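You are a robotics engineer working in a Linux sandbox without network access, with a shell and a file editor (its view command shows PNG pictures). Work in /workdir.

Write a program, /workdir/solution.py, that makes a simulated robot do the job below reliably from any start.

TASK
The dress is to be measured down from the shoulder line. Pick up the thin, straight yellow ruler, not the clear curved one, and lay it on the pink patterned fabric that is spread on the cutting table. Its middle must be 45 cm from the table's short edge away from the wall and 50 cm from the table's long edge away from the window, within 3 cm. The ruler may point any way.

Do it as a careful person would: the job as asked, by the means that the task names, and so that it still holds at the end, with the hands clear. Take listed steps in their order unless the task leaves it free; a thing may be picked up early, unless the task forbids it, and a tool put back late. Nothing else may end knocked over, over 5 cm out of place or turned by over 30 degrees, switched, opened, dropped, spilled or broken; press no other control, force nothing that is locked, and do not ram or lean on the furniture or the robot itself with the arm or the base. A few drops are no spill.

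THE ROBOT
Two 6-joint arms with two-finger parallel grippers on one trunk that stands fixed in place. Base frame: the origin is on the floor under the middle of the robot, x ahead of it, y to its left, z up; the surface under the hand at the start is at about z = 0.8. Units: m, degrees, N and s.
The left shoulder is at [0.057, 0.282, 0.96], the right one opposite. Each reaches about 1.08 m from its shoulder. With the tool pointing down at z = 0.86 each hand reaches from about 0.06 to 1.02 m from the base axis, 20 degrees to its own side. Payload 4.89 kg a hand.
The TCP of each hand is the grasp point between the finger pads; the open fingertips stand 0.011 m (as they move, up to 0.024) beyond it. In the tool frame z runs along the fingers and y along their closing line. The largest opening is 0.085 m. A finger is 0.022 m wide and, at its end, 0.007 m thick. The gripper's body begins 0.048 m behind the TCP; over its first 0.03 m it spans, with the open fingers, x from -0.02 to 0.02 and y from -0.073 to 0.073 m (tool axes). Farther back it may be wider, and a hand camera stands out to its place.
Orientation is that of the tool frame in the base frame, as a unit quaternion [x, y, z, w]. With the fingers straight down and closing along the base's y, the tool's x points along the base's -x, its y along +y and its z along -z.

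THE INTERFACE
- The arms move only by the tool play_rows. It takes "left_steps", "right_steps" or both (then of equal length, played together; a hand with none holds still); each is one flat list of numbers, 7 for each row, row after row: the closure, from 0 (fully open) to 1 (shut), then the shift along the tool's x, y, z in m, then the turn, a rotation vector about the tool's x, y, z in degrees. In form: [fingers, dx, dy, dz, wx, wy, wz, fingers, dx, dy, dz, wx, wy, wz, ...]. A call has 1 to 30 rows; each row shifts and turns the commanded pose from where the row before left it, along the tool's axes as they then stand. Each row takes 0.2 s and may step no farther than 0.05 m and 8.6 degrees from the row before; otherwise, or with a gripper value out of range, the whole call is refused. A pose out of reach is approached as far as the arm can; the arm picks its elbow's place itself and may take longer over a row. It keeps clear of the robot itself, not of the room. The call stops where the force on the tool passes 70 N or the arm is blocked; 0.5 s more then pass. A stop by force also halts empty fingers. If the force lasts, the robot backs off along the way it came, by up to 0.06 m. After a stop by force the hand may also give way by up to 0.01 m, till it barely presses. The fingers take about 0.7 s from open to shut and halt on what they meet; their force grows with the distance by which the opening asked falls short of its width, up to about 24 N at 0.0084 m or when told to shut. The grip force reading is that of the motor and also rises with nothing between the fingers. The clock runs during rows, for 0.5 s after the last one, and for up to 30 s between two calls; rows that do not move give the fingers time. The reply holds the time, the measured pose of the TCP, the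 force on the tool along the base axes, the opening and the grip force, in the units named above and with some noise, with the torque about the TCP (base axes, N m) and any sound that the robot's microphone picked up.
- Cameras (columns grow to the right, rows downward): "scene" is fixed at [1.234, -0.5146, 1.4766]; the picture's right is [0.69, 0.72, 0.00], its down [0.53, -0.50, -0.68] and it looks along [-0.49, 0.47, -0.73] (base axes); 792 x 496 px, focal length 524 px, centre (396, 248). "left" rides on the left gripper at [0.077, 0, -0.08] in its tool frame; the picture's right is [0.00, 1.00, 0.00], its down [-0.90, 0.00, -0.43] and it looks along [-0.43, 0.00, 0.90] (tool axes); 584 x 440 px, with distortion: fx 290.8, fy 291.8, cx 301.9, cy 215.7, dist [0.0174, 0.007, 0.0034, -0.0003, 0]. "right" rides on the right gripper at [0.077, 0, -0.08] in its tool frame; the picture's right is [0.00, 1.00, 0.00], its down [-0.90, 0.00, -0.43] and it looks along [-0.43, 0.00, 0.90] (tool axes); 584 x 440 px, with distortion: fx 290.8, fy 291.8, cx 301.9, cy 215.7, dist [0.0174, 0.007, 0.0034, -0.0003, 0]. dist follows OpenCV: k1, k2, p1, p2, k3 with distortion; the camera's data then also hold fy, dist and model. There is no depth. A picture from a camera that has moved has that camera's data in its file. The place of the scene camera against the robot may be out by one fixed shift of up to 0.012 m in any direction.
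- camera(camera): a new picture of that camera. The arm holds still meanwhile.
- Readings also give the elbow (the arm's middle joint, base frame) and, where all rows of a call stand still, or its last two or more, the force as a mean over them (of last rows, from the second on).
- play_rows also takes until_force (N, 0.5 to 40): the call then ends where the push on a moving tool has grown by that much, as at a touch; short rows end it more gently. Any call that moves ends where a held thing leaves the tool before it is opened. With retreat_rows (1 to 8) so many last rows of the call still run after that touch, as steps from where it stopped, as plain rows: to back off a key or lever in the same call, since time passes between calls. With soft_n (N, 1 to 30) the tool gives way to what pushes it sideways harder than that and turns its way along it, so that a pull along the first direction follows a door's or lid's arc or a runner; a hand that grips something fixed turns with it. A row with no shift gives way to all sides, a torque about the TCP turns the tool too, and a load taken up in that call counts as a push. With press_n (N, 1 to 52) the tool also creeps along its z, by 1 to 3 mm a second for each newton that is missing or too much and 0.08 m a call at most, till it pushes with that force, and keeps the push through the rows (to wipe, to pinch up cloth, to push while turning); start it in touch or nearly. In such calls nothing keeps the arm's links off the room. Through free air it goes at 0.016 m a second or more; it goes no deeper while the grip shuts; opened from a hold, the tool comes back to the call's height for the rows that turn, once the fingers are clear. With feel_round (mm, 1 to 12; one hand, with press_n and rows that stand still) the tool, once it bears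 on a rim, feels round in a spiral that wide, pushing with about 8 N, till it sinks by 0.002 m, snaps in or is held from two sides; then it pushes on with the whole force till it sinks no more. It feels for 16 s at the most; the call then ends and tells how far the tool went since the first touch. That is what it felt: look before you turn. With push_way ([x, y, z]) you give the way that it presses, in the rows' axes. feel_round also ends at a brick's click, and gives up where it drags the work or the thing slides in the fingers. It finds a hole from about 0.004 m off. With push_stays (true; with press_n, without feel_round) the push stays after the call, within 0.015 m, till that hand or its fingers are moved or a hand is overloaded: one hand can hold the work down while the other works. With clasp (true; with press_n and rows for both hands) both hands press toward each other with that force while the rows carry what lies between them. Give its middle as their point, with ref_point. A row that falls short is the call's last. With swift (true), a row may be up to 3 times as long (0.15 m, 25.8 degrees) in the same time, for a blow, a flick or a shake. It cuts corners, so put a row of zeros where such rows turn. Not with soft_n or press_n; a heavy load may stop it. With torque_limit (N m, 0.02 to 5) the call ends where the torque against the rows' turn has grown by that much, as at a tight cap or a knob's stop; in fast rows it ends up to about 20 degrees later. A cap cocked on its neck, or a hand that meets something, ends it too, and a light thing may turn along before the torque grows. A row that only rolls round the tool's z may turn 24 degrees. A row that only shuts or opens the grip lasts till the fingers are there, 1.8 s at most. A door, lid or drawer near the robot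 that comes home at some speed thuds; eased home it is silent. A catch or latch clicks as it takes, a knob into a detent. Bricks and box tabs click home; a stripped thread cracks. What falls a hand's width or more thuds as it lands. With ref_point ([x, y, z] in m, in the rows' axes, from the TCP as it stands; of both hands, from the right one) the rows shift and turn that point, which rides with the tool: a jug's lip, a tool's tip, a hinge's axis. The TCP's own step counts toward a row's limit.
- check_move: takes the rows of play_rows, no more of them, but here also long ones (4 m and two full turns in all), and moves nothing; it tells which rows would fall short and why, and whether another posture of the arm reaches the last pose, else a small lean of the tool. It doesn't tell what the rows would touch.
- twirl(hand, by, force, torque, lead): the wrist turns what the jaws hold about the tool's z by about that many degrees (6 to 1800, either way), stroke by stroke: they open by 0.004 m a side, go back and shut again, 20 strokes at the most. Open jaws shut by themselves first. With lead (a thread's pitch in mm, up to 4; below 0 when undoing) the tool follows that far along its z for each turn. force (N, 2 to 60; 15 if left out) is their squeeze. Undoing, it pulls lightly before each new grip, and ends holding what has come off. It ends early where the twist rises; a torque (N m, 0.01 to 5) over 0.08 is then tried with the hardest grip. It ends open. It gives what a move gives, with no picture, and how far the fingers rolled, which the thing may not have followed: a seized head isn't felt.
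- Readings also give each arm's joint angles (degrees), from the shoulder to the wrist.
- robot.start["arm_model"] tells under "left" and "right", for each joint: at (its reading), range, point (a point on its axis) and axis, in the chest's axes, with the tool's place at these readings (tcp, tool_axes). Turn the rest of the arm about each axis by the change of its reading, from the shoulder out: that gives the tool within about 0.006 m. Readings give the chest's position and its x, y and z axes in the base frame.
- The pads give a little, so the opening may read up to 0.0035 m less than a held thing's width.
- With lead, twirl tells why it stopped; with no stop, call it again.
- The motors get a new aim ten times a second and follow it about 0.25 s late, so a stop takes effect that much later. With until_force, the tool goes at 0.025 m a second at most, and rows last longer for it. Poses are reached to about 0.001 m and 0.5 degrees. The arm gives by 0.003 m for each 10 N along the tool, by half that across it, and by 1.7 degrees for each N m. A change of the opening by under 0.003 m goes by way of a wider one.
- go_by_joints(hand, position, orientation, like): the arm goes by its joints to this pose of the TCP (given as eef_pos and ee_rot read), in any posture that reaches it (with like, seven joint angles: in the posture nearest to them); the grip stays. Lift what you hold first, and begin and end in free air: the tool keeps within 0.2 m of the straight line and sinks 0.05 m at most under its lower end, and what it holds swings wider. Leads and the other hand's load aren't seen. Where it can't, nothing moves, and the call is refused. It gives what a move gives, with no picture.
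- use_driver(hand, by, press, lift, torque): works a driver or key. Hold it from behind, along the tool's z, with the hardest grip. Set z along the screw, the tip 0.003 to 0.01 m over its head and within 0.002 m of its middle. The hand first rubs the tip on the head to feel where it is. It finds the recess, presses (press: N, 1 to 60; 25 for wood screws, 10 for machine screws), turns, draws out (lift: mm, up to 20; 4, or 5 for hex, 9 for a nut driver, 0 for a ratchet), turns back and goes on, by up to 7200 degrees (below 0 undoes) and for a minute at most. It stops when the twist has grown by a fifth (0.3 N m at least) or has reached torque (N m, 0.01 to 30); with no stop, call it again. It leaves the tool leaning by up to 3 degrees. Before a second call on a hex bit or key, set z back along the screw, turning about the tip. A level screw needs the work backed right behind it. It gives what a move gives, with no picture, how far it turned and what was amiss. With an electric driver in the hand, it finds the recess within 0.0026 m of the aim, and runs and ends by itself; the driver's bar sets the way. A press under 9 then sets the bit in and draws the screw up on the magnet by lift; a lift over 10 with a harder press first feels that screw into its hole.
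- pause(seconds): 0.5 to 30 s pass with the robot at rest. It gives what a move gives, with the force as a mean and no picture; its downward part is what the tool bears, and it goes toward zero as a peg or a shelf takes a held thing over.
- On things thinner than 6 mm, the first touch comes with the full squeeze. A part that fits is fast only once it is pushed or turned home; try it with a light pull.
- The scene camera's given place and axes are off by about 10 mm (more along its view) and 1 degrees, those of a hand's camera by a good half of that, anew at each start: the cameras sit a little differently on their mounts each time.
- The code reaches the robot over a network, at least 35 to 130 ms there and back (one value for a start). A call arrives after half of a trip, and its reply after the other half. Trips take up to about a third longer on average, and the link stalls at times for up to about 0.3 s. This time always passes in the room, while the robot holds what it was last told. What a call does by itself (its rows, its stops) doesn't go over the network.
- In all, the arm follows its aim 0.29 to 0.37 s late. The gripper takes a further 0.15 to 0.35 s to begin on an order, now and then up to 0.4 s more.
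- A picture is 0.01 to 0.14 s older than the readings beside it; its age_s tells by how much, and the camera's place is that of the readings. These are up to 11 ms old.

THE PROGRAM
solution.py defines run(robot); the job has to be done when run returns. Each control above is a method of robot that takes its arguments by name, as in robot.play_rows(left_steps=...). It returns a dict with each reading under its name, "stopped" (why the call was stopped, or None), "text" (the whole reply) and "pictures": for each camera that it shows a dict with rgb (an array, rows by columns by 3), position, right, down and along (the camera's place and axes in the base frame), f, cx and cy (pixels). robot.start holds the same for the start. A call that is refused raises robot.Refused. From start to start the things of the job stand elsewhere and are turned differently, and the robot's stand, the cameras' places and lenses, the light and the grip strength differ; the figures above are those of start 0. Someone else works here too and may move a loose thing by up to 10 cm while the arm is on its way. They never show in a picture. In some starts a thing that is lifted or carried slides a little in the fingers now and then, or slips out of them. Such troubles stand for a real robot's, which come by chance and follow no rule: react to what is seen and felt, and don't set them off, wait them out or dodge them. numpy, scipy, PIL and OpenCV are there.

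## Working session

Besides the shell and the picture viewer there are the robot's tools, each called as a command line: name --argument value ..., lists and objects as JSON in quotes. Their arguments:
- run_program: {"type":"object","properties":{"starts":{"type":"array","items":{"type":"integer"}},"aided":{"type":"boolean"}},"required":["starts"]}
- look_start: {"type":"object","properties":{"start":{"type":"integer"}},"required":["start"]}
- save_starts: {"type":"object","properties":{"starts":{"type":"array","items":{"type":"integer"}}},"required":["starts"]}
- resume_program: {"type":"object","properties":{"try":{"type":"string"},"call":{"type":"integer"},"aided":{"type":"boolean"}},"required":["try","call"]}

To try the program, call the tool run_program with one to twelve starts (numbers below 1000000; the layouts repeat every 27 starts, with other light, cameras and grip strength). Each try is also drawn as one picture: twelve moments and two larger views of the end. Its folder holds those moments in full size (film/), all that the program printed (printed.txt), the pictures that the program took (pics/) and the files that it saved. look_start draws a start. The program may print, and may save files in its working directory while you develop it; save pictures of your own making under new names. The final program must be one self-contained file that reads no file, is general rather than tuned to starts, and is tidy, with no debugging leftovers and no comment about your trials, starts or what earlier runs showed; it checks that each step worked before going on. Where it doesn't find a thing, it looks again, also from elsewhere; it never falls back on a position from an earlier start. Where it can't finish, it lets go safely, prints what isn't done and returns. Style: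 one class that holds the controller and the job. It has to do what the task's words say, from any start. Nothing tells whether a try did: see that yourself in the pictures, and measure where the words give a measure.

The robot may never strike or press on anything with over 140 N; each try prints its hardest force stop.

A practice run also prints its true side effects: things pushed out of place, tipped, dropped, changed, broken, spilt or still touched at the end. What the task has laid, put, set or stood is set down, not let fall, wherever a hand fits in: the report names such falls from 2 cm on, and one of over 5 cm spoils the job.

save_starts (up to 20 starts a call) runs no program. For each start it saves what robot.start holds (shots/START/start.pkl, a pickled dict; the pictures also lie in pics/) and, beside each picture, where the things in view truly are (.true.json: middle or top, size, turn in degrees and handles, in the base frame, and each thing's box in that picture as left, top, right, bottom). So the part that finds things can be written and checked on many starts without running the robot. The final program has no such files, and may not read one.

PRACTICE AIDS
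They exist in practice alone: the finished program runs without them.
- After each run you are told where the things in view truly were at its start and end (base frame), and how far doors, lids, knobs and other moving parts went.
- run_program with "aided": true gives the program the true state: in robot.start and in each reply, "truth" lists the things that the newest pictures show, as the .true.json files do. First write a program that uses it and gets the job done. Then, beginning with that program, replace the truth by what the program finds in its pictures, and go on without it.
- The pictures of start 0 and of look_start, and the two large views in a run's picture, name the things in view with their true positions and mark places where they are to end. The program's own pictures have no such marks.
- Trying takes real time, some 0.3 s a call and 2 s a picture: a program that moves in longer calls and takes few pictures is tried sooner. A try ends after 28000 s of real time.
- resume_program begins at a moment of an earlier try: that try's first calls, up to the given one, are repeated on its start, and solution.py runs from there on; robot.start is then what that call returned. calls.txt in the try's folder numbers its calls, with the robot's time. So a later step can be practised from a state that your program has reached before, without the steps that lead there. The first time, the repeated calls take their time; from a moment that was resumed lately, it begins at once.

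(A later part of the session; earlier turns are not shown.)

View /workdir/runs/015_start42/film.png

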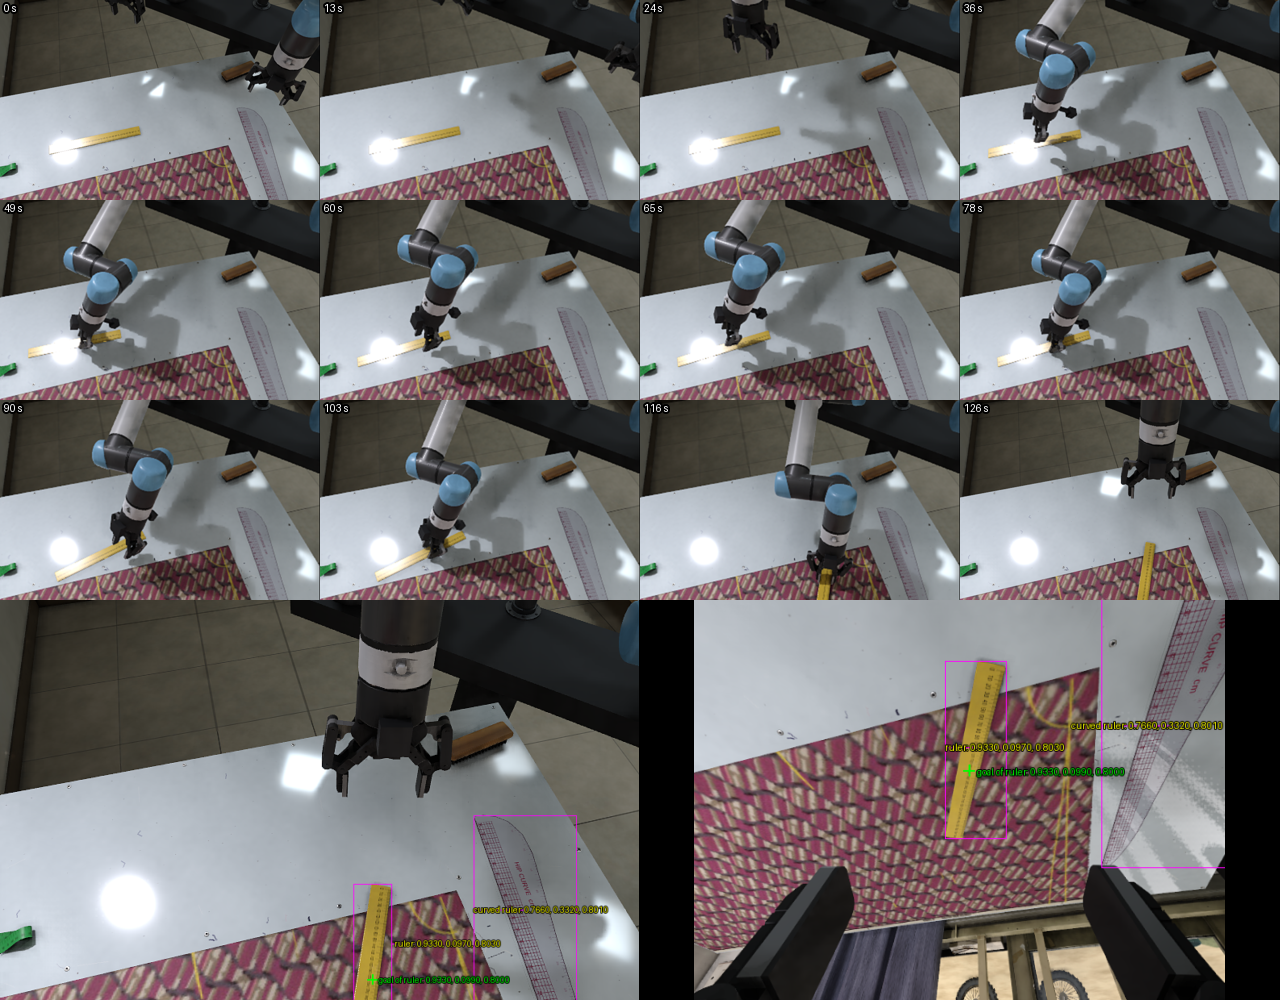

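View /workdir/runs/015_start21/film.png

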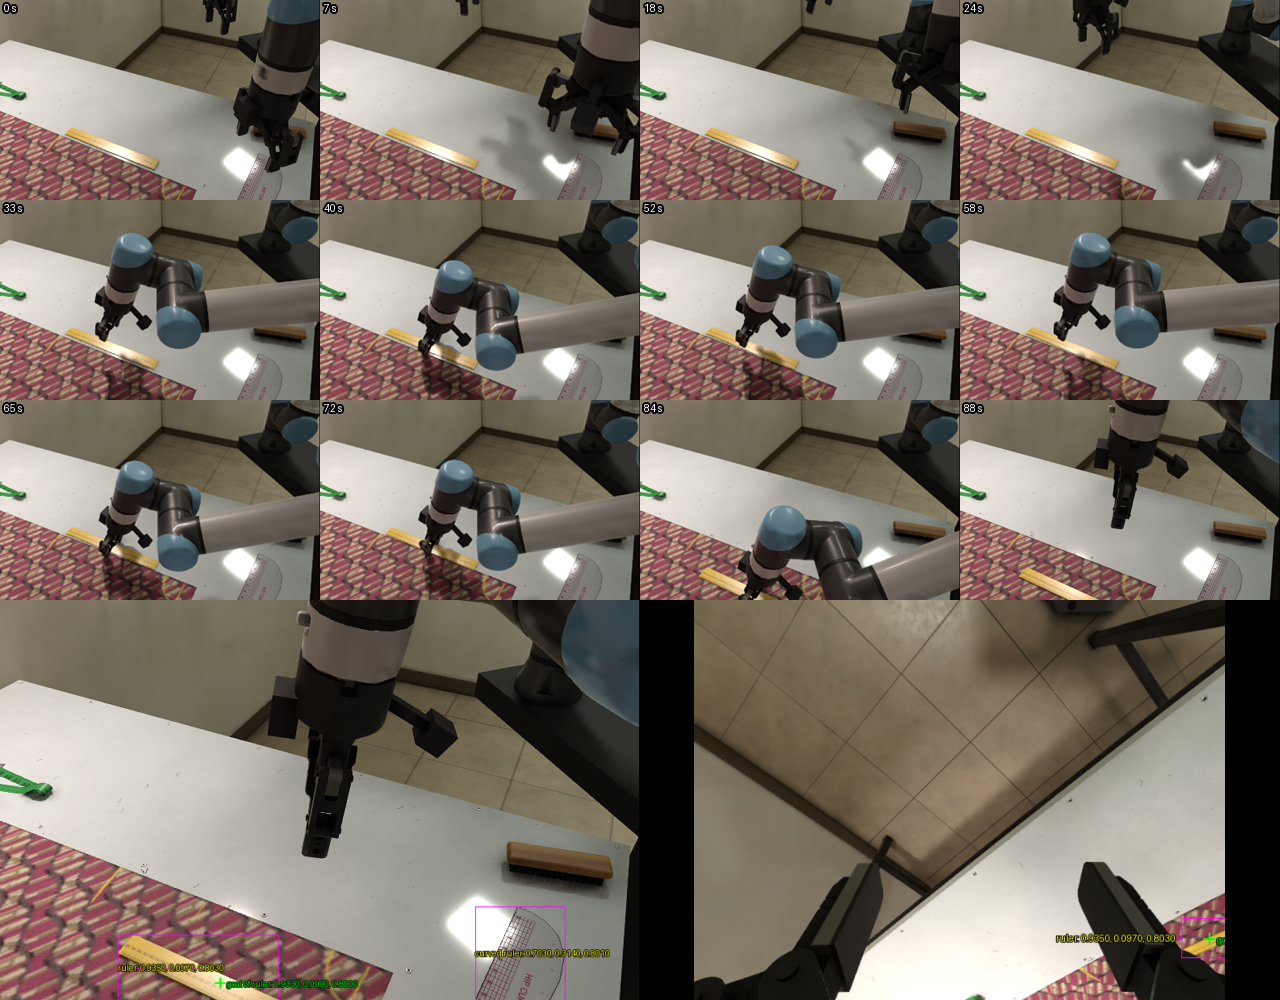

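View /workdir/runs/015_start45/film.png

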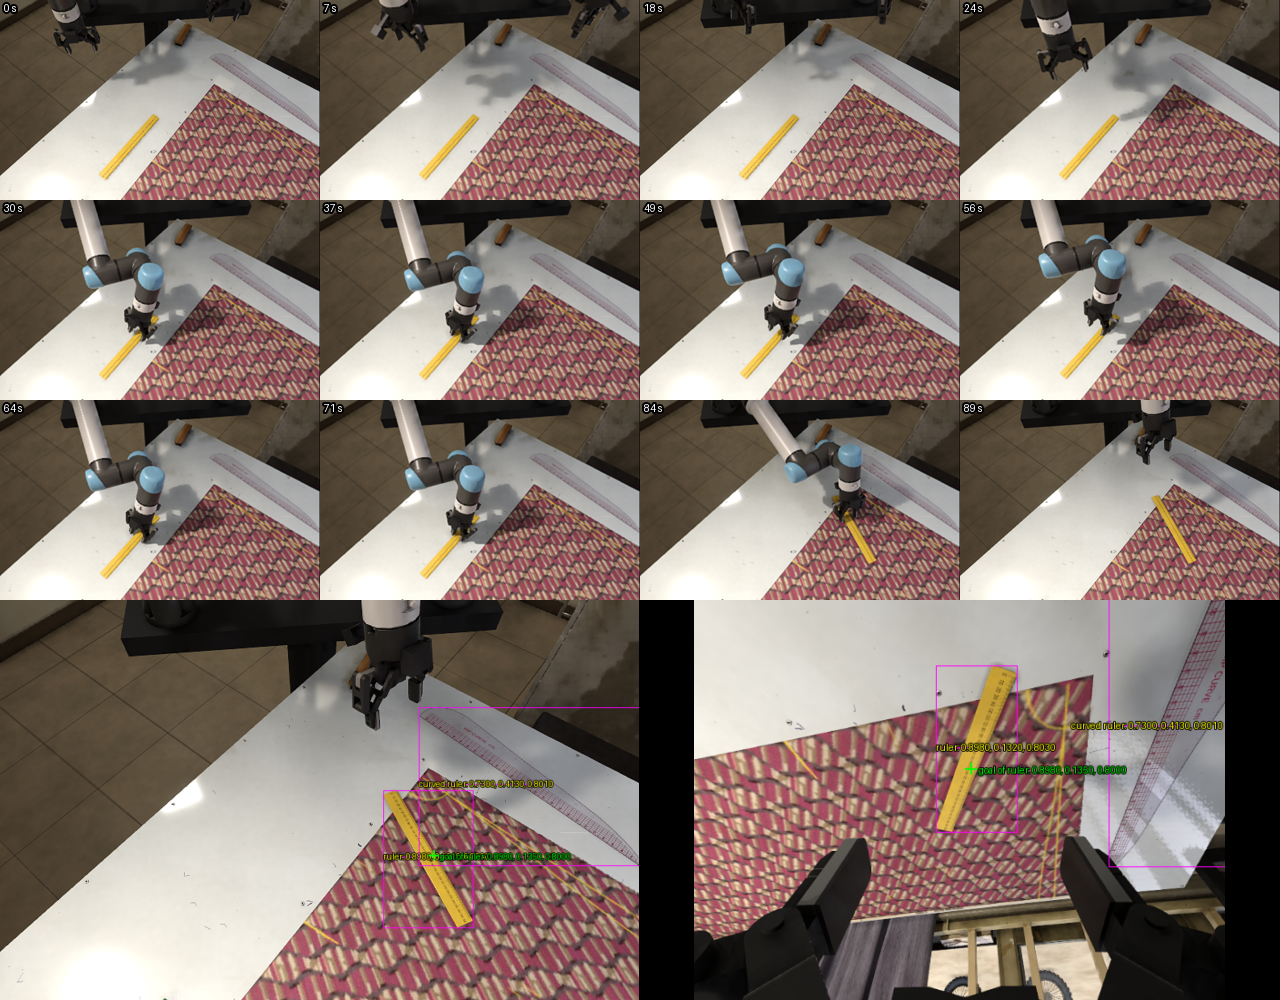

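```bash
cd /workdir; sed -n 1,430p solution.py
```

```text
"""Lay the straight yellow ruler on the fabric, at a place measured from two edges of the table."""
import itertools

import cv2
import numpy as np
from scipy.optimize import least_squares
from scipy.spatial.transform import Rotation


class RulerJob:
    """Controller and job. Lengths are in m, angles in degrees, places in the base frame.

    A pose is (position, axes) of the tool. A step that cannot go on raises RuntimeError.
    """

    FROM_SHORT_EDGE = 0.45
    FROM_LONG_EDGE = 0.50
    TOLERANCE = 0.03
    GOOD_ENOUGH = 0.012     # leaves the rest of the tolerance for errors of measurement
    ATTEMPTS = 32
    TURNING_ATTEMPTS = 24   # after so many, a ruler that is still face down is laid as it is

    RULER_LENGTH = 0.312
    RULER_WIDTH = 0.034
    RULER_THICKNESS = 0.003
    SATURATIONS = (0.48, 0.36, 0.25)    # the lower ones take in parts that glare has paled
    SCALE_CONTRAST = 0.05
    NOMINAL_TABLE_Z = 0.8

    SIDE = {"left": 1, "right": -1}
    OTHER = {"left": "right", "right": "left"}
    CAMERAS = ("left", "right", "scene")
    FULL_GAP = 0.085
    READY_GAP = 0.054
    SNUG_GAP = 0.039
    HOLD_GAP = 0.028        # squeezes the ruler, yet is too wide to stand it on its edge
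    TIP_CORNER = np.array([0.011, 0.0, 0.0225])     # lowest point of a leaning finger, tool frame
    LEANS = range(15, 36, 5)
    GIVE_ROLL, TAKE_ROLL, LAY_ROLL = 40, 50, -20    # for turning the ruler over
    TOUCH_FORCE = 3.0
    GUARD_FORCE = 8.0

    # Heights of the fingertips over the table.
    HOVER = 0.07
    CARRY = 0.038
    LOW = 0.026
    NEAR = 0.015
    BELOW = -0.015

    # Poses of the left hand as x, y, height over the table, heading, lean; the right mirrors them.
    PARK = (0.48, 0.42, 0.32, 0, 0)
    SURVEYS = (
        ((0.50, 0.25, 0.37, 0, 0), (0.70, 0.28, 0.32, -140, 0), (0.55, 0.24, 0.35, -70, 0),
         (0.65, 0.25, 0.35, 0, -20), (0.62, 0.25, 0.32, 60, 15)),
        ((0.72, 0.22, 0.28, 130, 0), (0.50, 0.35, 0.36, 45, 15), (0.60, 0.40, 0.36, -30, 10),
         (0.55, 0.24, 0.38, -100, 0), (0.60, 0.30, 0.30, 10, 15)),
    )

    def __init__(self, robot):
        self.robot = robot
        self.state = robot.start
        self.gap = {hand: self.FULL_GAP for hand in self.SIDE}
        self.arm = {hand: self.measure_arm(hand) for hand in self.SIDE}
        self.hand = None
        self.mount = {camera: np.zeros(6) for camera in self.CAMERAS}
        self.white = {camera: np.ones(3) for camera in self.CAMERAS}
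        self.table_z = self.NOMINAL_TABLE_Z
        self.corner = None
        self.extent = None
        self.fabric = None
        self.goal = None
        self.handled = False
        self.failed_grips = []

    # ------------------------------------------------------------------ geometry

    @staticmethod
    def unit(heading):
        return np.array([np.cos(np.radians(heading)), np.sin(np.radians(heading))])

    @staticmethod
    def heading_of(vector):
        return np.degrees(np.arctan2(vector[1], vector[0]))

    @staticmethod
    def wrap(angle, period=360):
        return (angle + period / 2) % period - period / 2

    @staticmethod
    def tool_axes(heading, lean):
        """Fingers down, tipped toward the heading by lean, closing level and across the heading."""
        c, s = np.cos(np.radians(heading)), np.sin(np.radians(heading))
        cl, sl = np.cos(np.radians(lean)), np.sin(np.radians(lean))
        return np.array([[-c * cl, -s, c * sl], [-s * cl, c, s * sl], [-sl, 0.0, -cl]])

    def grid(self, middle, heading, along, across):
        """Table points round a middle: rows run along the heading, columns across it."""
        return (middle + along[:, None, None] * self.unit(heading)
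                + across[None, :, None] * self.unit(heading + 90))

    def work_area(self, cell):
        return self.grid(np.zeros(2), 0, np.arange(0.2, 1.45, cell), np.arange(-0.8, 0.8, cell))

    def side_pose(self, hand, spec):
        x, y, height, heading, lean = spec
        side = self.SIDE[hand]
        return np.array([x, side * y, self.table_z + height]), self.tool_axes(side * heading, lean)

    def grip_pose(self, grip, height, roll=0.0, back=0.0):
        """The pose for a grip (spot, heading, lean), with the fingertips so high over the spot.

        The tool can also be rolled about the heading and drawn back along its fingers.
        """
        spot, heading, lean = grip
        rolled = Rotation.from_rotvec(roll * np.append(self.unit(heading), 0), degrees=True)
        axes = rolled.as_matrix() @ self.tool_axes(heading, lean)
        tip = np.append(spot, self.table_z + height) - back * axes[:, 2]
        return tip - axes @ self.TIP_CORNER, axes

    def measure_arm(self, hand):
        """Link lengths from the robot's own arm model."""
        model = self.robot.start["arm_model"][hand]
        point, axis = np.array(model["point"]), np.array(model["axis"])
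        upper_arm = np.linalg.norm(np.cross(point[3] - point[1], axis[1]))
        return {
            "base": point[0] + self.robot.start["chest position"],
            "aside": (point[5] - point[0]) @ axis[1],
            "stretch": upper_arm + np.linalg.norm(point[4] - point[3]),
            "wrist": abs((point[6] - point[5]) @ axis[5]),
            "tool": abs((model["tcp"] - point[5]) @ axis[6]),
        }

    def from_base(self, hand, spot):
        return spot - self.arm[hand]["base"][:2]

    def nearest_hand(self, spot):
        return min(self.SIDE, key=lambda hand: np.linalg.norm(self.from_base(hand, spot)))

    def reaches(self, hand, pose):
        """Whether the arm takes this pose with a bent elbow and the wrist well inside its range."""
        arm, (position, axes) = self.arm[hand], pose
        wrist = position - arm["tool"] * axes[:, 2] - arm["base"]
        radius = np.hypot(wrist[0], wrist[1])
        if radius < 0.3:
            return False
        swing = np.arctan2(wrist[1], wrist[0]) - np.arcsin(arm["aside"] / radius)
        link = np.cross(axes[:, 2], [-np.sin(swing), np.cos(swing), 0.0])
        link /= np.linalg.norm(link)
        bent = np.linalg.norm(wrist - arm["wrist"] * link) < arm["stretch"] - 0.012
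        return bent and -axes[:, 0] @ link > np.cos(np.radians(125))

    # ------------------------------------------------------------------ motion

    def pose(self, hand):
        return (np.array(self.state[hand + "_eef_pos"]),
                Rotation.from_quat(self.state[hand + "_ee_rot"]).as_matrix())

    def tip_height(self, hand):
        position, axes = self.pose(hand)
        return (position + axes @ self.TIP_CORNER)[2] - self.table_z

    def at_height(self, hand, height):
        """The hand's present pose, moved straight up or down to that height of the fingertips."""
        position, axes = self.pose(hand)
        return position + [0, 0, height - self.tip_height(hand)], axes

    def play(self, steps, **options):
        """Play six-number steps for each hand with its present grip; returns why it stopped."""
        rows = {}
        for hand, hand_steps in steps.items():
            closure = 1 - self.gap[hand] / self.FULL_GAP
            rows[hand + "_steps"] = [float(x) for step in hand_steps for x in (closure, *step)]
        self.state = self.robot.play_rows(**rows, **options)
        return self.state["stopped"]

    def move(self, targets, step=0.03, turn=7.5, **options):
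        """Move hands in straight lines to their poses; returns why it stopped early, or None."""
        legs, count = {}, 1
        for hand, (position, axes) in targets.items():
            here, now = self.pose(hand)
            shift = now.T @ (position - here)
            twist = Rotation.from_matrix(now.T @ axes).as_rotvec(degrees=True)
            legs[hand] = shift, twist
            count = max(count, np.linalg.norm(shift) / step, np.linalg.norm(twist) / turn)
        count = int(np.ceil(count))
        for first in range(0, count, 30):
            shares = np.arange(first, min(first + 30, count)) / count
            steps = {}
            for hand, (shift, twist) in legs.items():
                undo = Rotation.from_rotvec(-np.outer(shares, twist), degrees=True)
                steps[hand] = [np.append(part, twist) / count for part in undo.apply(shift)]
            stopped = self.play(steps, **options)
            if stopped:
                return stopped
        return None

    def arrived(self, hand, pose):
        here, now = self.pose(hand)
        angle = np.degrees(Rotation.from_matrix(now.T @ pose[1]).magnitude())
        return np.linalg.norm(here - pose[0]) < 0.008 and angle < 3

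    def go(self, hand, pose, **options):
        """Move one hand; true if it got there and nothing stopped it."""
        return not self.move({hand: pose}, **options) and self.arrived(hand, pose)

    def travel(self, targets):
        """A move through free air, which has to arrive."""
        for _ in range(3):
            stopped = self.move(targets)
            if stopped:
                raise RuntimeError(f"a move ended early ({stopped})")
            if all(self.arrived(hand, pose) for hand, pose in targets.items()):
                return
        raise RuntimeError("an arm did not reach its pose")

    def pose_both(self, spec):
        self.hand = None
        self.travel({hand: self.side_pose(hand, spec) for hand in self.SIDE})

    def use_hand(self, hand):
        """Make this the working hand, with the other one out of its way."""
        if hand != self.hand:
            other = self.OTHER[hand]
            self.travel({other: self.side_pose(other, self.PARK)})
            self.hand = hand

    def set_gap(self, hand, gap):
        self.gap[hand] = gap
        self.play({hand: np.zeros((6, 6))})

    def holding(self, hand):
        return abs(self.state[hand + "_finger_gap"] - self.RULER_WIDTH) < 0.003

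    def pinching(self, hand):
        """Whether anything keeps the fingers wider apart than they were told to be."""
        return self.state[hand + "_finger_gap"] > self.gap[hand] + self.RULER_THICKNESS / 2

    def rise(self, hand, height):
        """Bring the fingertips straight up to at least that height; true if they got there."""
        return (self.tip_height(hand) >= height
                or self.go(hand, self.at_height(hand, height), step=0.012))

    def lower(self, hand, grip):
        """Come down to just over the table; true if the hand got there and met nothing."""
        pose = self.grip_pose(grip, self.NEAR)
        return self.go(hand, pose, step=0.005, until_force=self.GUARD_FORCE)

    def touch_down(self, hand, pose):
        """Sink slowly toward a pose below the table; true if the fingertips came to rest on it."""
        stopped = self.move({hand: pose}, step=0.001, until_force=self.TOUCH_FORCE)
        return bool(stopped) and self.tip_height(hand) < self.NEAR - 0.003

    # ------------------------------------------------------------------ cameras

    def picture(self, camera):
        return dict(self.robot.camera(camera=camera)["pictures"][camera], camera=camera)

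    def camera_pose(self, picture, mount=None):
        """Place and axes of a picture's camera, corrected for how it sits on its mount."""
        mount = self.mount[picture["camera"]] if mount is None else mount
        axes = np.column_stack([picture["right"], picture["down"], picture["along"]])
        return (picture["position"] + axes @ mount[:3],
                axes @ Rotation.from_rotvec(mount[3:], degrees=True).as_matrix())

    @staticmethod
    def lens(picture):
        matrix = np.array([[picture["f"], 0, picture["cx"]],
                           [0, picture.get("fy", picture["f"]), picture["cy"]], [0, 0, 1.0]])
        return matrix, np.array(picture.get("dist", np.zeros(5)), float)

    def rays(self, picture, pixels):
        """Unit directions of pixels in the camera's own frame."""
        if len(pixels) == 0:
            return np.zeros((0, 3))
        flat = cv2.undistortPoints(np.array(pixels, float).reshape(-1, 1, 2), *self.lens(picture))
        rays = np.column_stack([flat[:, 0], np.ones(len(flat))])
        return rays / np.linalg.norm(rays, axis=1, keepdims=True)

    def on_plane(self, picture, rays):
        """Where rays meet the table's plane; those that miss it end far away."""
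        place, axes = self.camera_pose(picture)
        rays = rays @ axes.T
        return place[:2] + rays[:, :2] * (place[2] - self.table_z) / np.maximum(-rays[:, 2:], 1e-3)

    def colours_at(self, picture, points, height=0.0):
        """The picture's colours (0 to 1) on a grid of table points; black where it has none."""
        place, axes = self.camera_pose(picture)
        matrix, (k1, k2, p1, p2, k3) = self.lens(picture)
        local = (points - place[:2]) @ axes[:2] + (self.table_z + height - place[2]) * axes[2]
        depth = np.maximum(local[..., 2], 1e-3)
        x, y = np.clip(local[..., 0] / depth, -2, 2), np.clip(local[..., 1] / depth, -2, 2)
        r2 = x * x + y * y
        radial = 1 + r2 * (k1 + r2 * (k2 + r2 * k3))
        column = matrix[0, 0] * (x * radial + 2 * p1 * x * y + p2 * (r2 + 2 * x * x)) + matrix[0, 2]
        row = matrix[1, 1] * (y * radial + p1 * (r2 + 2 * y * y) + 2 * p2 * x * y) + matrix[1, 2]
        column[r2 > 3] = -10
        image = picture["rgb"] / (255 * self.white[picture["camera"]])
        return cv2.remap(*(a.astype(np.float32) for a in (image, column, row)), cv2.INTER_LINEAR)

    @staticmethod
    def pink(colours):
        hue, saturation, value = cv2.split(cv2.cvtColor(colours, cv2.COLOR_RGB2HSV))
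        return ((hue > 315) | (hue < 5)) & (saturation > 0.35) & (value > 0.15)

    @staticmethod
    def yellow(colours, least_saturation):
        hue, saturation, value = cv2.split(cv2.cvtColor(colours, cv2.COLOR_RGB2HSV))
        return (hue > 37) & (hue < 65) & (saturation > least_saturation) & (value > 0.14)

    # ------------------------------------------------------------------ the table

    def brightness_steps(self, picture):
        """Points where a pale surface borders something darker.

        Returns their rays, and the rays of points a little farther along each border, which
        runs with the pale side on its left as seen from above.
        """
        smooth = cv2.GaussianBlur(picture["rgb"].astype(np.float32), (0, 0), 1.5)
        pale = smooth.min(axis=2)
        borders = cv2.Canny(pale.astype(np.uint8), 15, 35, L2gradient=True)
        rows, columns = np.array(np.nonzero(borders[8:-8, 8:-8])) + 8
        slope = np.column_stack([cv2.GaussianBlur(part, (0, 0), 2)[rows, columns]
                                 for part in np.gradient(pale)[::-1]])
        slope /= np.linalg.norm(slope, axis=1, keepdims=True) + 1e-9
        pixels = np.column_stack([columns, rows])
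        inside, outside = (smooth[tuple(np.rint(pixels + k * slope).astype(int).T[::-1])]
                           for k in (5, -5))
        keep = ((inside.min(axis=1) > 1.3 * outside.min(axis=1) + 5)
                & (inside.min(axis=1) > np.maximum(0.7 * inside.max(axis=1), 50)))
        onward = pixels + slope[:, ::-1] * [-1, 1]
        return self.rays(picture, pixels[keep]), self.rays(picture, onward[keep])

    def steps_on_plane(self, picture):
        """Places of a picture's brightness steps and the headings toward their pale side."""
        if "steps" not in picture:
            picture["steps"] = self.brightness_steps(picture)
        points, onward = (self.on_plane(picture, rays) for rays in picture["steps"])
        return points, self.heading_of((onward - points).T) + 90

    def from_edges(self, corner, points):
        """How far points lie inside edges 0 and 1 of a corner.

        A corner is (heading, a, b): edge 0 holds the points p with p . unit(heading) = a,
        edge 1 those with p . unit(heading + 90) = b.
        """
        return points @ np.array([self.unit(corner[0]), self.unit(corner[0] + 90)]).T - corner[1:]

    def on_table(self, points):
        """Which points lie on the part of the table top that has been measured."""
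        inside = self.from_edges(self.corner, points)
        return ((inside > 0.01) & (inside < self.extent - 0.05)).all(axis=-1)

    def outline_fabric(self, pictures):
        """The outline of the largest group of pink patches in the hands' pictures, or None."""
        area = self.work_area(0.004)
        seen = np.any([self.pink(self.colours_at(picture, area))
                       for picture in pictures if picture["camera"] in self.SIDE], axis=0)
        patches = cv2.morphologyEx(seen.astype(np.uint8), cv2.MORPH_OPEN, np.ones((3, 3), np.uint8))
        if patches.sum() < 500:
            return None
        joined = cv2.dilate(patches, np.ones((9, 9), np.uint8))
        groups = cv2.connectedComponents(joined)[1] * patches
        points = area[groups == np.bincount(groups[groups > 0]).argmax()]
        return cv2.convexHull(points.astype(np.float32))[:, 0]

    def inside_fabric(self, point):
        """Distance from the fabric's border; negative outside."""
        return cv2.pointPolygonTest(self.fabric, (float(point[0]), float(point[1])), True)

    def guess_corner(self, pictures, inner_point):
        """Vote for two edges at right angles that are near the robot and have a point inside.

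        The robot stands on the free side of the table, so these are the edges away from the wall
        and away from the window.
        """
        points, inward = map(np.concatenate, zip(*map(self.steps_on_plane, pictures)))
        bins = np.arange(-0.9, 0.9, 0.005)
        votes, offsets = np.zeros(360), np.zeros(360)
        for heading in range(360):
            facing = points[np.abs(self.wrap(inward - heading)) < 6]
            counts = np.histogram(facing @ self.unit(heading), bins)[0]
            counts = np.convolve(counts, np.ones(5), "same")
            counts[bins[1:] > inner_point @ self.unit(heading)] = 0
            votes[heading], offsets[heading] = counts.max(), bins[counts.argmax()] + 0.0025
        first = int(np.argmax(votes * np.roll(votes, -90)))
        second = (first + 90) % 360
        if min(votes[first], votes[second]) < 150:
            return None
        return np.array([first, offsets[first], offsets[second]])

    def on_edge(self, picture, corner, edge, gate):
        """The brightness steps on an edge: their rays and their distances from the corner."""
        points, inward = self.steps_on_plane(picture)
        inside = self.from_edges(corner, points)
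        chosen = ((np.abs(inside[:, edge]) < gate) & (inside[:, 1 - edge] > 0)
                  & (np.abs(self.wrap(inward - corner[0] - 90 * edge)) < 10))
        return picture["steps"][0][chosen], inside[chosen, 1 - edge]

    def fit_corner(self, pictures, corner, gate):
        """Fit the corner, the table's height and the camera mounts so that all pictures agree.

        Returns the corner and the typical misfit in pixels.
        """
        sightings = []
        for picture, edge in itertools.product(pictures, (0, 1)):
            rays = self.on_edge(picture, corner, edge, gate)[0]
            if len(rays) >= 40:
                sightings.append((picture, edge, rays[::4]))
        if min(sum(edge == k for _, edge, _ in sightings) for k in (0, 1)) < 3:
            return corner, np.inf
        mount_errors = np.outer([0.6, 0.6, 1.2], [0.01, 0.01, 0.01, 1, 1, 1])

        def unpack(x):
            return (corner + x[:3] * [1, 0.01, 0.01], self.NOMINAL_TABLE_Z + 0.002 * x[3],
                    dict(zip(self.CAMERAS, x[4:].reshape(3, 6) * mount_errors)))

        def misfits(x):
            trial, table_z, mounts = unpack(x)
            parts = []
            for picture, edge, rays in sightings:
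                place, axes = self.camera_pose(picture, mounts[picture["camera"]])
                normal = np.append(self.unit(trial[0] + 90 * edge) * (place[2] - table_z),
                                   -self.from_edges(trial, place[:2])[edge])
                parts.append(picture["f"] * rays @ (axes.T @ normal) / np.linalg.norm(normal))
            return np.concatenate(parts)

        def residuals(x):
            pixels = misfits(x)
            return np.append(0.7 * pixels / (1 + pixels ** 2) ** 0.25, x[3:])
```

```bash
cd /workdir; sed -n 430,841p solution.py
```

```text
        best = least_squares(residuals, np.zeros(22), max_nfev=25).x
        fitted, self.table_z, self.mount = unpack(best)
        return fitted, np.median(np.abs(misfits(best)))

    def edge_length(self, pictures, corner, edge):
        """How much of an edge the pictures show."""
        seen = np.concatenate([self.on_edge(p, corner, edge, 0.006)[1] for p in pictures])
        return 0.05 * np.count_nonzero(np.histogram(seen, np.arange(0, 3, 0.05))[0] >= 3)

    def measure_goal(self, pictures):
        """Work out the ruler's place from the table's edges; true if sound and on the fabric."""
        self.mount = {camera: np.zeros(6) for camera in self.CAMERAS}
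        self.table_z = self.NOMINAL_TABLE_Z
        fabric = self.outline_fabric(pictures)
        corner = None if fabric is None else self.guess_corner(pictures, fabric.mean(axis=0))
        if corner is None:
            return False
        for gate in (0.04, 0.012, 0.005):
            corner, misfit = self.fit_corner(pictures, corner, gate)
        lengths = [self.edge_length(pictures, corner, edge) for edge in (0, 1)]
        if misfit > 1.0 or max(lengths) < 1.15 * min(lengths):
            return False
        distances = np.full(2, self.FROM_SHORT_EDGE)
        distances[np.argmax(lengths)] = self.FROM_LONG_EDGE
        a, b = corner[1:] + distances
        self.corner, self.extent = corner, np.array(lengths[::-1])
        self.goal = a * self.unit(corner[0]) + b * self.unit(corner[0] + 90)
        self.fabric = self.outline_fabric(pictures)
        return self.fabric is not None and self.inside_fabric(self.goal) > 0

    def balance_colours(self, pictures):
        """Take each camera's colour cast from the bare, white table top."""
        area = self.work_area(0.02)
        bare = np.array([[p for p in area[self.on_table(area)] if self.inside_fabric(p) < -0.02]])
        for camera in self.CAMERAS:
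            colours = np.vstack([self.colours_at(picture, bare)[0]
                                 for picture in pictures if picture["camera"] == camera])
            colours = colours[(colours.min(axis=1) > 0.25) & (colours.max(axis=1) < 0.98)]
            if len(colours) > 100:
                self.white[camera] = np.median(colours / colours.mean(axis=1)[:, None], axis=0)

    def survey(self):
        """Look round with both hands till the goal is measured; returns the pictures."""
        pictures = [dict(self.robot.start["pictures"][c], camera=c) for c in self.CAMERAS]
        for poses in self.SURVEYS:
            for spec in poses:
                self.pose_both(spec)
                pictures += [self.picture(hand) for hand in self.SIDE]
            if self.measure_goal(pictures):
                self.balance_colours(pictures)
                return pictures
        raise RuntimeError("the table's edges and the fabric could not be measured")

    # ------------------------------------------------------------------ the ruler

    def length_error(self, strip):
        return abs(strip["length"] - self.RULER_LENGTH)

    def best_strip(self, strips):
        return min(filter(None, strips), key=self.length_error, default=None)

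    def trace_strip(self, picture, middle, heading):
        """Fit a yellow strip of the ruler's width near a guess: its middle, heading and length."""
        along, across = np.arange(-0.34, 0.34, 0.001), np.linspace(-0.035, 0.035, 141)
        points = self.grid(middle, heading, along, across)
        colours = cv2.blur(self.colours_at(picture, points, self.RULER_THICKNESS), (1, 5))
        strips = []
        for saturation in self.SATURATIONS:
            mask = self.yellow(colours, saturation).astype(np.uint8)
            mask = cv2.morphologyEx(mask, cv2.MORPH_CLOSE, np.ones((5, 9), np.uint8))
            mask = cv2.morphologyEx(mask, cv2.MORPH_OPEN, np.ones((25, 41), np.uint8))
            widths = mask.sum(axis=1) * (across[1] - across[0])
            clean = np.abs(widths - self.RULER_WIDTH) < 0.007
            if clean.sum() < 60:
                continue
            centres = mask[clean] @ across / mask[clean].sum(axis=1)
            slope, aside = np.polyfit(along[clean], centres, 1)
            first, last = along[widths > 0][[0, -1]]
            crooked = np.std(centres - slope * along[clean]) > 0.002
            if crooked or last - first > self.RULER_LENGTH + 0.05:
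                continue
            ahead = (first + last) / 2
            shift = ahead * self.unit(heading) + (aside + slope * ahead) * self.unit(heading + 90)
            strips.append({"middle": middle + shift, "length": last - first,
                           "heading": heading + np.degrees(np.arctan(slope))})
        return self.best_strip(strips)

    def see_ruler(self, picture):
        """The ruler, or as much of it as the picture shows; None if there is none."""
        cell = 0.003
        area = self.work_area(cell)
        place = self.camera_pose(picture)[0]
        steep = np.linalg.norm(area - place[:2], axis=2) < 2.5 * (place[2] - self.table_z)
        colours = self.colours_at(picture, area, self.RULER_THICKNESS)
        mask = self.yellow(colours, self.SATURATIONS[0]) & steep & self.on_table(area)
        mask = cv2.morphologyEx(cv2.medianBlur(mask.astype(np.uint8), 5), cv2.MORPH_OPEN,
                                cv2.getStructuringElement(cv2.MORPH_ELLIPSE, (7, 7)))
        count, labels, stats, _ = cv2.connectedComponentsWithStats(mask)
        strips = []
        for label in range(1, count):
            if stats[label, cv2.CC_STAT_AREA] * cell ** 2 < 0.05 * self.RULER_WIDTH:
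                continue
            points = area[labels == label]
            heading = self.heading_of(np.linalg.eigh(np.cov(points.T))[1][:, 1])
            strip = self.trace_strip(picture, points.mean(axis=0), heading)
            strips.append(strip and self.trace_strip(picture, strip["middle"], strip["heading"]))
        return self.best_strip(strips)

    def shows_scale(self, picture, strip):
        """Whether the printed face is up: its figures make a darker band along the ruler."""
        along, across = np.arange(-0.13, 0.13, 0.001), np.linspace(-0.012, 0.012, 49)
        points = self.grid(strip["middle"], strip["heading"], along, across)
        light = self.colours_at(picture, points, self.RULER_THICKNESS)[..., :2].mean(axis=2) + 1e-3
        profile = np.median(light / light.mean(axis=1, keepdims=True), axis=0)
        rims = np.maximum.accumulate(profile), np.maximum.accumulate(profile[::-1])[::-1]
        return (np.minimum(*rims) - profile).max() > self.SCALE_CONTRAST

    def look_at(self, hand, spot, swing, height):
        """Picture a spot from above, with the fingers out of the way; None if out of reach."""
        heading = self.heading_of(self.from_base(hand, spot)) + swing
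        for lean in (10, *self.LEANS):
            back = height * np.tan(np.radians(lean + 12))
            pose = (np.append(spot - back * self.unit(heading), self.table_z + height),
                    self.tool_axes(heading, lean))
            if self.reaches(hand, pose):
                self.use_hand(hand)
                self.gap[hand] = self.FULL_GAP
                self.travel({hand: pose})
                return self.picture(hand)
        return None

    def search_ruler(self):
        """Draw both hands back and sweep the table with all cameras for a glimpse of the ruler."""
        for spec in (self.PARK, *itertools.chain(*self.SURVEYS)):
            self.pose_both(spec)
            strip = self.best_strip(self.see_ruler(self.picture(c)) for c in self.CAMERAS)
            if strip:
                self.pose_both(self.PARK)
                return strip
        raise RuntimeError("the yellow ruler was not found")

    def locate_ruler(self, hand, spot):
        """Measure the whole ruler from close by, from other places if part of it is hidden."""
        for slack in (0.01, 0.02, 0.03):
            for swing, height in ((0, 0.30), (-25, 0.34), (25, 0.26)):
                picture = self.look_at(hand, spot, swing, height)
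                strip = picture and self.see_ruler(picture)
                if strip and self.length_error(strip) < slack:
                    return dict(strip, face_up=self.shows_scale(picture, strip))
                strip = strip or self.see_ruler(self.picture("scene")) or self.search_ruler()
                spot = strip["middle"]
            if self.handled:
                self.brush_over(strip)
            hand = self.OTHER[hand]
        raise RuntimeError("the yellow ruler could not be seen whole")

    def still_there(self, hand, ruler):
        """Whether the hand's camera shows the ruler where the hand is going for it."""
        strip = self.trace_strip(self.picture(hand), ruler["middle"], ruler["heading"])
        if not strip:
            return False
        shift = ruler["middle"] - strip["middle"]
        return (abs(shift @ self.unit(strip["heading"] + 90)) < 0.007
                and abs(shift @ self.unit(strip["heading"])) < self.length_error(strip) / 2 + 0.02
                and abs(self.wrap(strip["heading"] - ruler["heading"], 180)) < 5)

    # ------------------------------------------------------------------ planning

    def spot_cost(self, spot, heading):
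        """What speaks against gripping here: the fabric's border between the fingers, or a miss."""
        corners = self.grid(spot, heading, np.array([-0.016, 0.016]), np.array([-0.038, 0.038]))
        depths = [self.inside_fabric(point) for point in corners.reshape(-1, 2)]
        misses = sum(np.linalg.norm(spot - failed) < 0.02 for failed in self.failed_grips)
        return 3 * (min(depths) < 0.004 and max(depths) > -0.004) + 2 * misses

    def can_grip(self, hand, grip):
        return all(self.reaches(hand, self.grip_pose(grip, height)) for height in (self.HOVER, 0))

    def way_to(self, hand, grip, offset, target, turns):
        """The grip that has the ruler's middle on the target after the least of the turns, or None.

        The ruler's middle lies offset ahead of the fingers.
        """
        spot, heading, lean = grip
        for turn in sorted(turns, key=abs):
            end = target - offset * self.unit(heading + turn)
            if all(self.can_grip(hand, (spot + share * (end - spot), heading + share * turn, lean))
                   for share in (1, 0.75, 0.5, 0.25)):
                return end, heading + turn, lean
        return None

    def plan(self, ruler, place, turns):
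        """The hand and its grips at the ruler and at the place; None if the ruler is out of reach.

        The grip is as upright and central as reach allows: leaning the tool along the ruler and
        gripping short of its middle both add reach. If that is not enough for the place, the ruler
        is laid short of it first, to be taken anew from there.
        """
        choices = []
        for flip, offset in itertools.product((0, 180), np.linspace(-0.135, 0.135, 19)):
            heading = ruler["heading"] + flip
            spot = ruler["middle"] - offset * self.unit(heading)
            spot_cost = self.spot_cost(spot, heading) + (offset / 0.045) ** 2
            for hand, lean, short in itertools.product(self.SIDE, self.LEANS, (0, 0.08, 0.16)):
                cost = spot_cost + (lean / 22) ** 4 + 100 * short + 0.2 * (hand != self.hand)
                choices.append((cost, hand, (spot, heading, lean), offset, short))
        for _, hand, grip, offset, short in sorted(choices, key=lambda choice: choice[0]):
            target = place * (1 - short / np.linalg.norm(place))
            end = self.can_grip(hand, grip) and self.way_to(hand, grip, offset, target, turns)
            if end:
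                return hand, grip, end
        return None

    def turning_grips(self, middle, heading):
        """The right and the left hand's grip for turning the ruler over; None if out of reach."""
        heading = 90 + self.wrap(heading - 90, 180)
        give = middle - 0.04 * self.unit(heading), heading, self.LEANS[0]
        take = middle + 0.06 * self.unit(heading), heading + 180, 0
        reached = all(self.reaches(hand, self.grip_pose(grip, self.HOVER, roll))
                      for hand, grip, roll in (("right", give, self.GIVE_ROLL),
                                               ("left", take, self.TAKE_ROLL),
                                               ("left", take, self.LAY_ROLL)))
        return (give, take) if reached else None

    def turning_place(self):
        """The place farthest from the table's edges where both hands have reach to spare."""
        places = self.grid(np.zeros(2), 0, np.arange(0.55, 0.9, 0.01), np.array([-0.1, -0.05]))
        ends = np.outer([-0.5, 0.5], [0, self.RULER_LENGTH])
        places = [place for place in places.reshape(-1, 2)
                  if self.turning_grips(place + [0.03, 0], 90)
                  and self.on_table(place + ends).all()]
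        return max(places, key=lambda p: self.from_edges(self.corner, p).min(), default=None)

    # ------------------------------------------------------------------ the job

    def point_at(self, spots):
        """Hold shut fingertips over the first spot; returns the hand and its grip for each spot."""
        hand = self.nearest_hand(spots[0])
        heading = self.heading_of(self.from_base(hand, spots[0]))
        for lean in self.LEANS:
            grips = [(spot, heading, lean) for spot in spots]
            if all(self.can_grip(hand, grip) for grip in grips):
                self.use_hand(hand)
                self.gap[hand] = 0.0
                self.travel({hand: self.grip_pose(grips[0], self.HOVER)})
                return hand, grips
        raise RuntimeError("the ruler is out of reach")

    def brush_over(self, ruler):
        """Tip the ruler flat, should it stand on its edge, with a low pass; returns the hand."""
        spots = [ruler["middle"] + k * self.unit(ruler["heading"] + 90) for k in (-0.055, 0.055)]
        hand, (first, last) = self.point_at(sorted(spots, key=np.linalg.norm))
        if self.lower(hand, first):
            self.lower(hand, last)
        self.rise(hand, self.HOVER)
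        return hand

    def draw_nearer(self, ruler):
        """Draw the ruler into reach with shut fingertips on its near end; returns the hand."""
        ends = [ruler["middle"] + k * self.unit(ruler["heading"]) for k in (-0.12, 0.12)]
        spot = min(ends, key=lambda p: np.linalg.norm(self.from_base(self.nearest_hand(p), p)))
        hand, (grip,) = self.point_at([spot])
        if self.lower(hand, grip) and self.touch_down(hand, self.grip_pose(grip, self.BELOW)):
            press, pull = [0, 0, -0.002], np.append(-0.005 * self.unit(grip[1]), 0)
            shifts = np.array([press] + [pull] * 16) @ self.pose(hand)[1]
            self.play({hand: np.pad(shifts, ((0, 0), (0, 3)))}, until_force=2 * self.GUARD_FORCE)
        self.rise(hand, self.HOVER)
        return hand

    def take_hold(self, hand, ruler, grip):
        """Set the fingertips on the table either side of the ruler and grip it; true if held."""
        self.use_hand(hand)
        self.gap[hand] = self.READY_GAP
        self.travel({hand: self.grip_pose(grip, self.HOVER)})
        if (self.lower(hand, grip) and self.still_there(hand, ruler)
                and self.touch_down(hand, self.grip_pose(grip, self.BELOW))
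                and self.still_there(hand, ruler)):
            # The fingers reach farther as they close; rising meanwhile keeps them from dragging.
            self.gap[hand] = self.SNUG_GAP
            self.rise(hand, self.tip_height(hand) + 0.003)
            self.set_gap(hand, self.SNUG_GAP)
            if self.touch_down(hand, self.at_height(hand, self.BELOW)):
                self.set_gap(hand, self.HOLD_GAP)
                self.handled = True
        self.failed_grips = [] if self.holding(hand) else self.failed_grips + [grip[0]]
        return self.holding(hand)

    def lift_to(self, hand, pose):
        """Lift the ruler and take it to a pose; true if it got there and is still held."""
        return (self.rise(hand, self.CARRY) and self.holding(hand)
                and not self.move({hand: pose}, step=0.015, turn=4.0) and self.holding(hand))

    def carry(self, hand, end):
        """Lift the ruler, take it low over the table and set it down; true if held throughout."""
        return (self.lift_to(hand, self.grip_pose(end, self.LOW))
                and self.lower(hand, end) and self.holding(hand)
                and self.touch_down(hand, self.grip_pose(end, self.BELOW)) and self.holding(hand))

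    def release(self, hand):
        """Open the fingers a little and lift them clear."""
        if self.gap[hand] < self.READY_GAP:
            self.set_gap(hand, self.READY_GAP)
            if self.holding(hand):
                self.set_gap(hand, self.FULL_GAP)
        self.rise(hand, self.HOVER)

    def let_go_safely(self, hand):
        """Set down whatever is still between the fingers, right where it is, and release it."""
        if self.pinching(hand):
            self.touch_down(hand, self.at_height(hand, self.BELOW))
        self.release(hand)

    def move_ruler(self, ruler, place, turns=range(-140, 141, 10)):
        """One attempt; returns whether the ruler was set down as planned, and how it now lies."""
        plan = self.plan(ruler, place, turns)
        if not plan:
            print("No grip reaches the ruler; drawing it nearer.")
            return False, self.locate_ruler(self.draw_nearer(ruler), ruler["middle"])
        hand, grip, end = plan
        if not self.take_hold(hand, ruler, grip):
            print("The fingers did not get the ruler; looking for it again.")
        elif self.carry(hand, end):
            self.release(hand)
            return True, self.locate_ruler(hand, place)
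        else:
            self.set_gap(hand, self.HOLD_GAP)       # gives empty fingers time to close
            print("The hand was stopped; setting the ruler down." if self.holding(hand)
                  else "The ruler slipped out of the fingers; looking for it again.")
        self.let_go_safely(hand)
        return False, self.locate_ruler(hand, self.pose(hand)[0][:2])

    def hand_over(self, ruler, give, take):
        """The right hand tilts the ruler, the left pinches its faces; true if the left has it."""
        if not self.take_hold("right", ruler, give):
            return False
        if self.lift_to("right", self.grip_pose(give, self.CARRY, self.GIVE_ROLL)):
            before, around = (self.grip_pose(take, self.CARRY, self.TAKE_ROLL, back)
                              for back in (0.08, 0.003))
            self.hand, self.gap["left"] = None, self.HOLD_GAP
            if (self.go("left", before) and self.holding("right")
                    and self.go("left", around, step=0.005, until_force=self.GUARD_FORCE)
                    and self.holding("right")):
                self.set_gap("left", 0.0)
                if self.pinching("left"):
                    return True
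            self.move({"left": before})
            self.move({"left": self.side_pose("left", self.PARK)})
        self.move({"right": self.grip_pose(give, self.CARRY)}, turn=4.0)
        return False

    def turn_over(self, ruler, give, take):
        """Roll the ruler past upright from hand to hand, stand it down and let it sink flat."""
        if not self.hand_over(ruler, give, take):
            print("The left hand did not get the ruler; looking for it again.")
            self.let_go_safely("right")
            return
        self.release("right")
        self.move({"right": self.side_pose("right", self.PARK)})
        self.move({"left": self.grip_pose(take, self.CARRY, self.LAY_ROLL)}, turn=4.0)
        if self.pinching("left"):
            self.touch_down("left", self.at_height("left", 0.0))
        self.set_gap("left", self.FULL_GAP)
        self.rise("left", self.HOVER)

    def turn_face_up(self, ruler):
        """One attempt to lay the ruler across between the hands or, once there, to turn it over."""
        place = self.turning_place()
        turn = self.wrap(90 - ruler["heading"], 180)
        grips = self.turning_grips(ruler["middle"], ruler["heading"])
        if not grips or abs(turn) > 10 or np.linalg.norm(ruler["middle"] - place) > 0.05:
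            print("The ruler lies face down; taking it to where both hands can turn it over.")
            return self.move_ruler(ruler, place, (turn, self.wrap(turn + 180)))[1]
        print("Turning the ruler over.")
        self.turn_over(ruler, *grips)
        return self.locate_ruler(self.hand or "left", ruler["middle"])

    def lay_ruler(self):
        """Move the ruler till it is seen at the goal; returns how far off its middle is."""
        pictures = self.survey() + [self.picture("scene")]
        glimpse = next(filter(None, map(self.see_ruler, reversed(pictures))), None)
        spot = (glimpse or self.search_ruler())["middle"]
        ruler = self.locate_ruler(self.nearest_hand(spot), spot)
        can_turn = self.turning_place() is not None
        for attempt in range(self.ATTEMPTS):
            if self.handled and len(self.failed_grips) > 1:
                ruler = self.locate_ruler(self.brush_over(ruler), ruler["middle"])
            if not ruler["face_up"] and can_turn and attempt < self.TURNING_ATTEMPTS:
                laid, ruler = False, self.turn_face_up(ruler)
            else:
                laid, ruler = self.move_ruler(ruler, self.goal)
            miss = np.linalg.norm(ruler["middle"] - self.goal)
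            if laid and miss < self.GOOD_ENOUGH:
                break
        if miss > self.TOLERANCE:
            raise RuntimeError(f"its middle is still {100 * miss:.1f} cm off")
        if not ruler["face_up"]:
            raise RuntimeError("it is at its place but lies face down")
        return miss

    def run(self):
        try:
            miss = self.lay_ruler()
            print(f"Done: the ruler lies on the fabric, {100 * miss:.1f} cm from its place.")
        except (RuntimeError, self.robot.Refused) as reason:
            print(f"Not done: the ruler is not confirmed to lie as asked; {reason}.")
            for hand in self.SIDE:
                self.let_go_safely(hand)


def run(robot):
    RulerJob(robot).run()
```

```bash
cd /workdir; python3 -c "
from PIL import Image, ImageDraw
import glob,re
for r in ('014','015'):
    ds=sorted(glob.glob(f'runs/{r}_start*'),key=lambda d:int(d.split('start')[1]))
    for half in (0,1):
        M=Image.new('RGB',(1920,900))
        for i,d in enumerate(ds[6*half:6*half+6]):
            im=Image.open(d+'/film.png').convert('RGB'); w,h=im.size
            im=im.crop((0,h-400,w,h)).resize((960,300))
            ImageDraw.Draw(im).text((4,4),d,fill=(0,255,255))
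            M.paste(im,(960*(i%2),300*(i//2)))
        M.save(f'ends_{r}_{half}.png')
"; for d in runs/014_start* runs/015_start*; do cmp -s $d/solution.py solution.py || echo differs $d; echo $d slips=$(grep -c slipped $d/printed.txt) missed=$(grep -c "did not get" $d/printed.txt) other=$(grep -vc -e slipped -e "did not get" -e "^Done" $d/printed.txt); done
```

```text
runs/014_start27 slips=0 missed=1 other=0
runs/014_start28 slips=0 missed=0 other=0
runs/014_start29 slips=0 missed=1 other=0
runs/014_start30 slips=0 missed=0 other=0
runs/014_start31 slips=0 missed=0 other=0
runs/014_start32 slips=2 missed=1 other=0
runs/014_start33 slips=0 missed=0 other=0
runs/014_start35 slips=0 missed=0 other=0
runs/014_start37 slips=1 missed=0 other=0
runs/014_start39 slips=3 missed=0 other=0
runs/014_start43 slips=0 missed=0 other=0
runs/014_start44 slips=0 missed=0 other=0
runs/015_start20 slips=0 missed=0 other=0
runs/015_start21 slips=1 missed=0 other=0
runs/015_start22 slips=0 missed=0 other=0
runs/015_start23 slips=0 missed=0 other=0
runs/015_start24 slips=0 missed=0 other=0
runs/015_start25 slips=0 missed=0 other=0
runs/015_start26 slips=0 missed=1 other=0
runs/015_start41 slips=0 missed=0 other=0
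runs/015_start42 slips=2 missed=1 other=0
runs/015_start45 slips=1 missed=0 other=0
runs/015_start61 slips=0 missed=0 other=0
runs/015_start73 slips=0 missed=0 other=0
```

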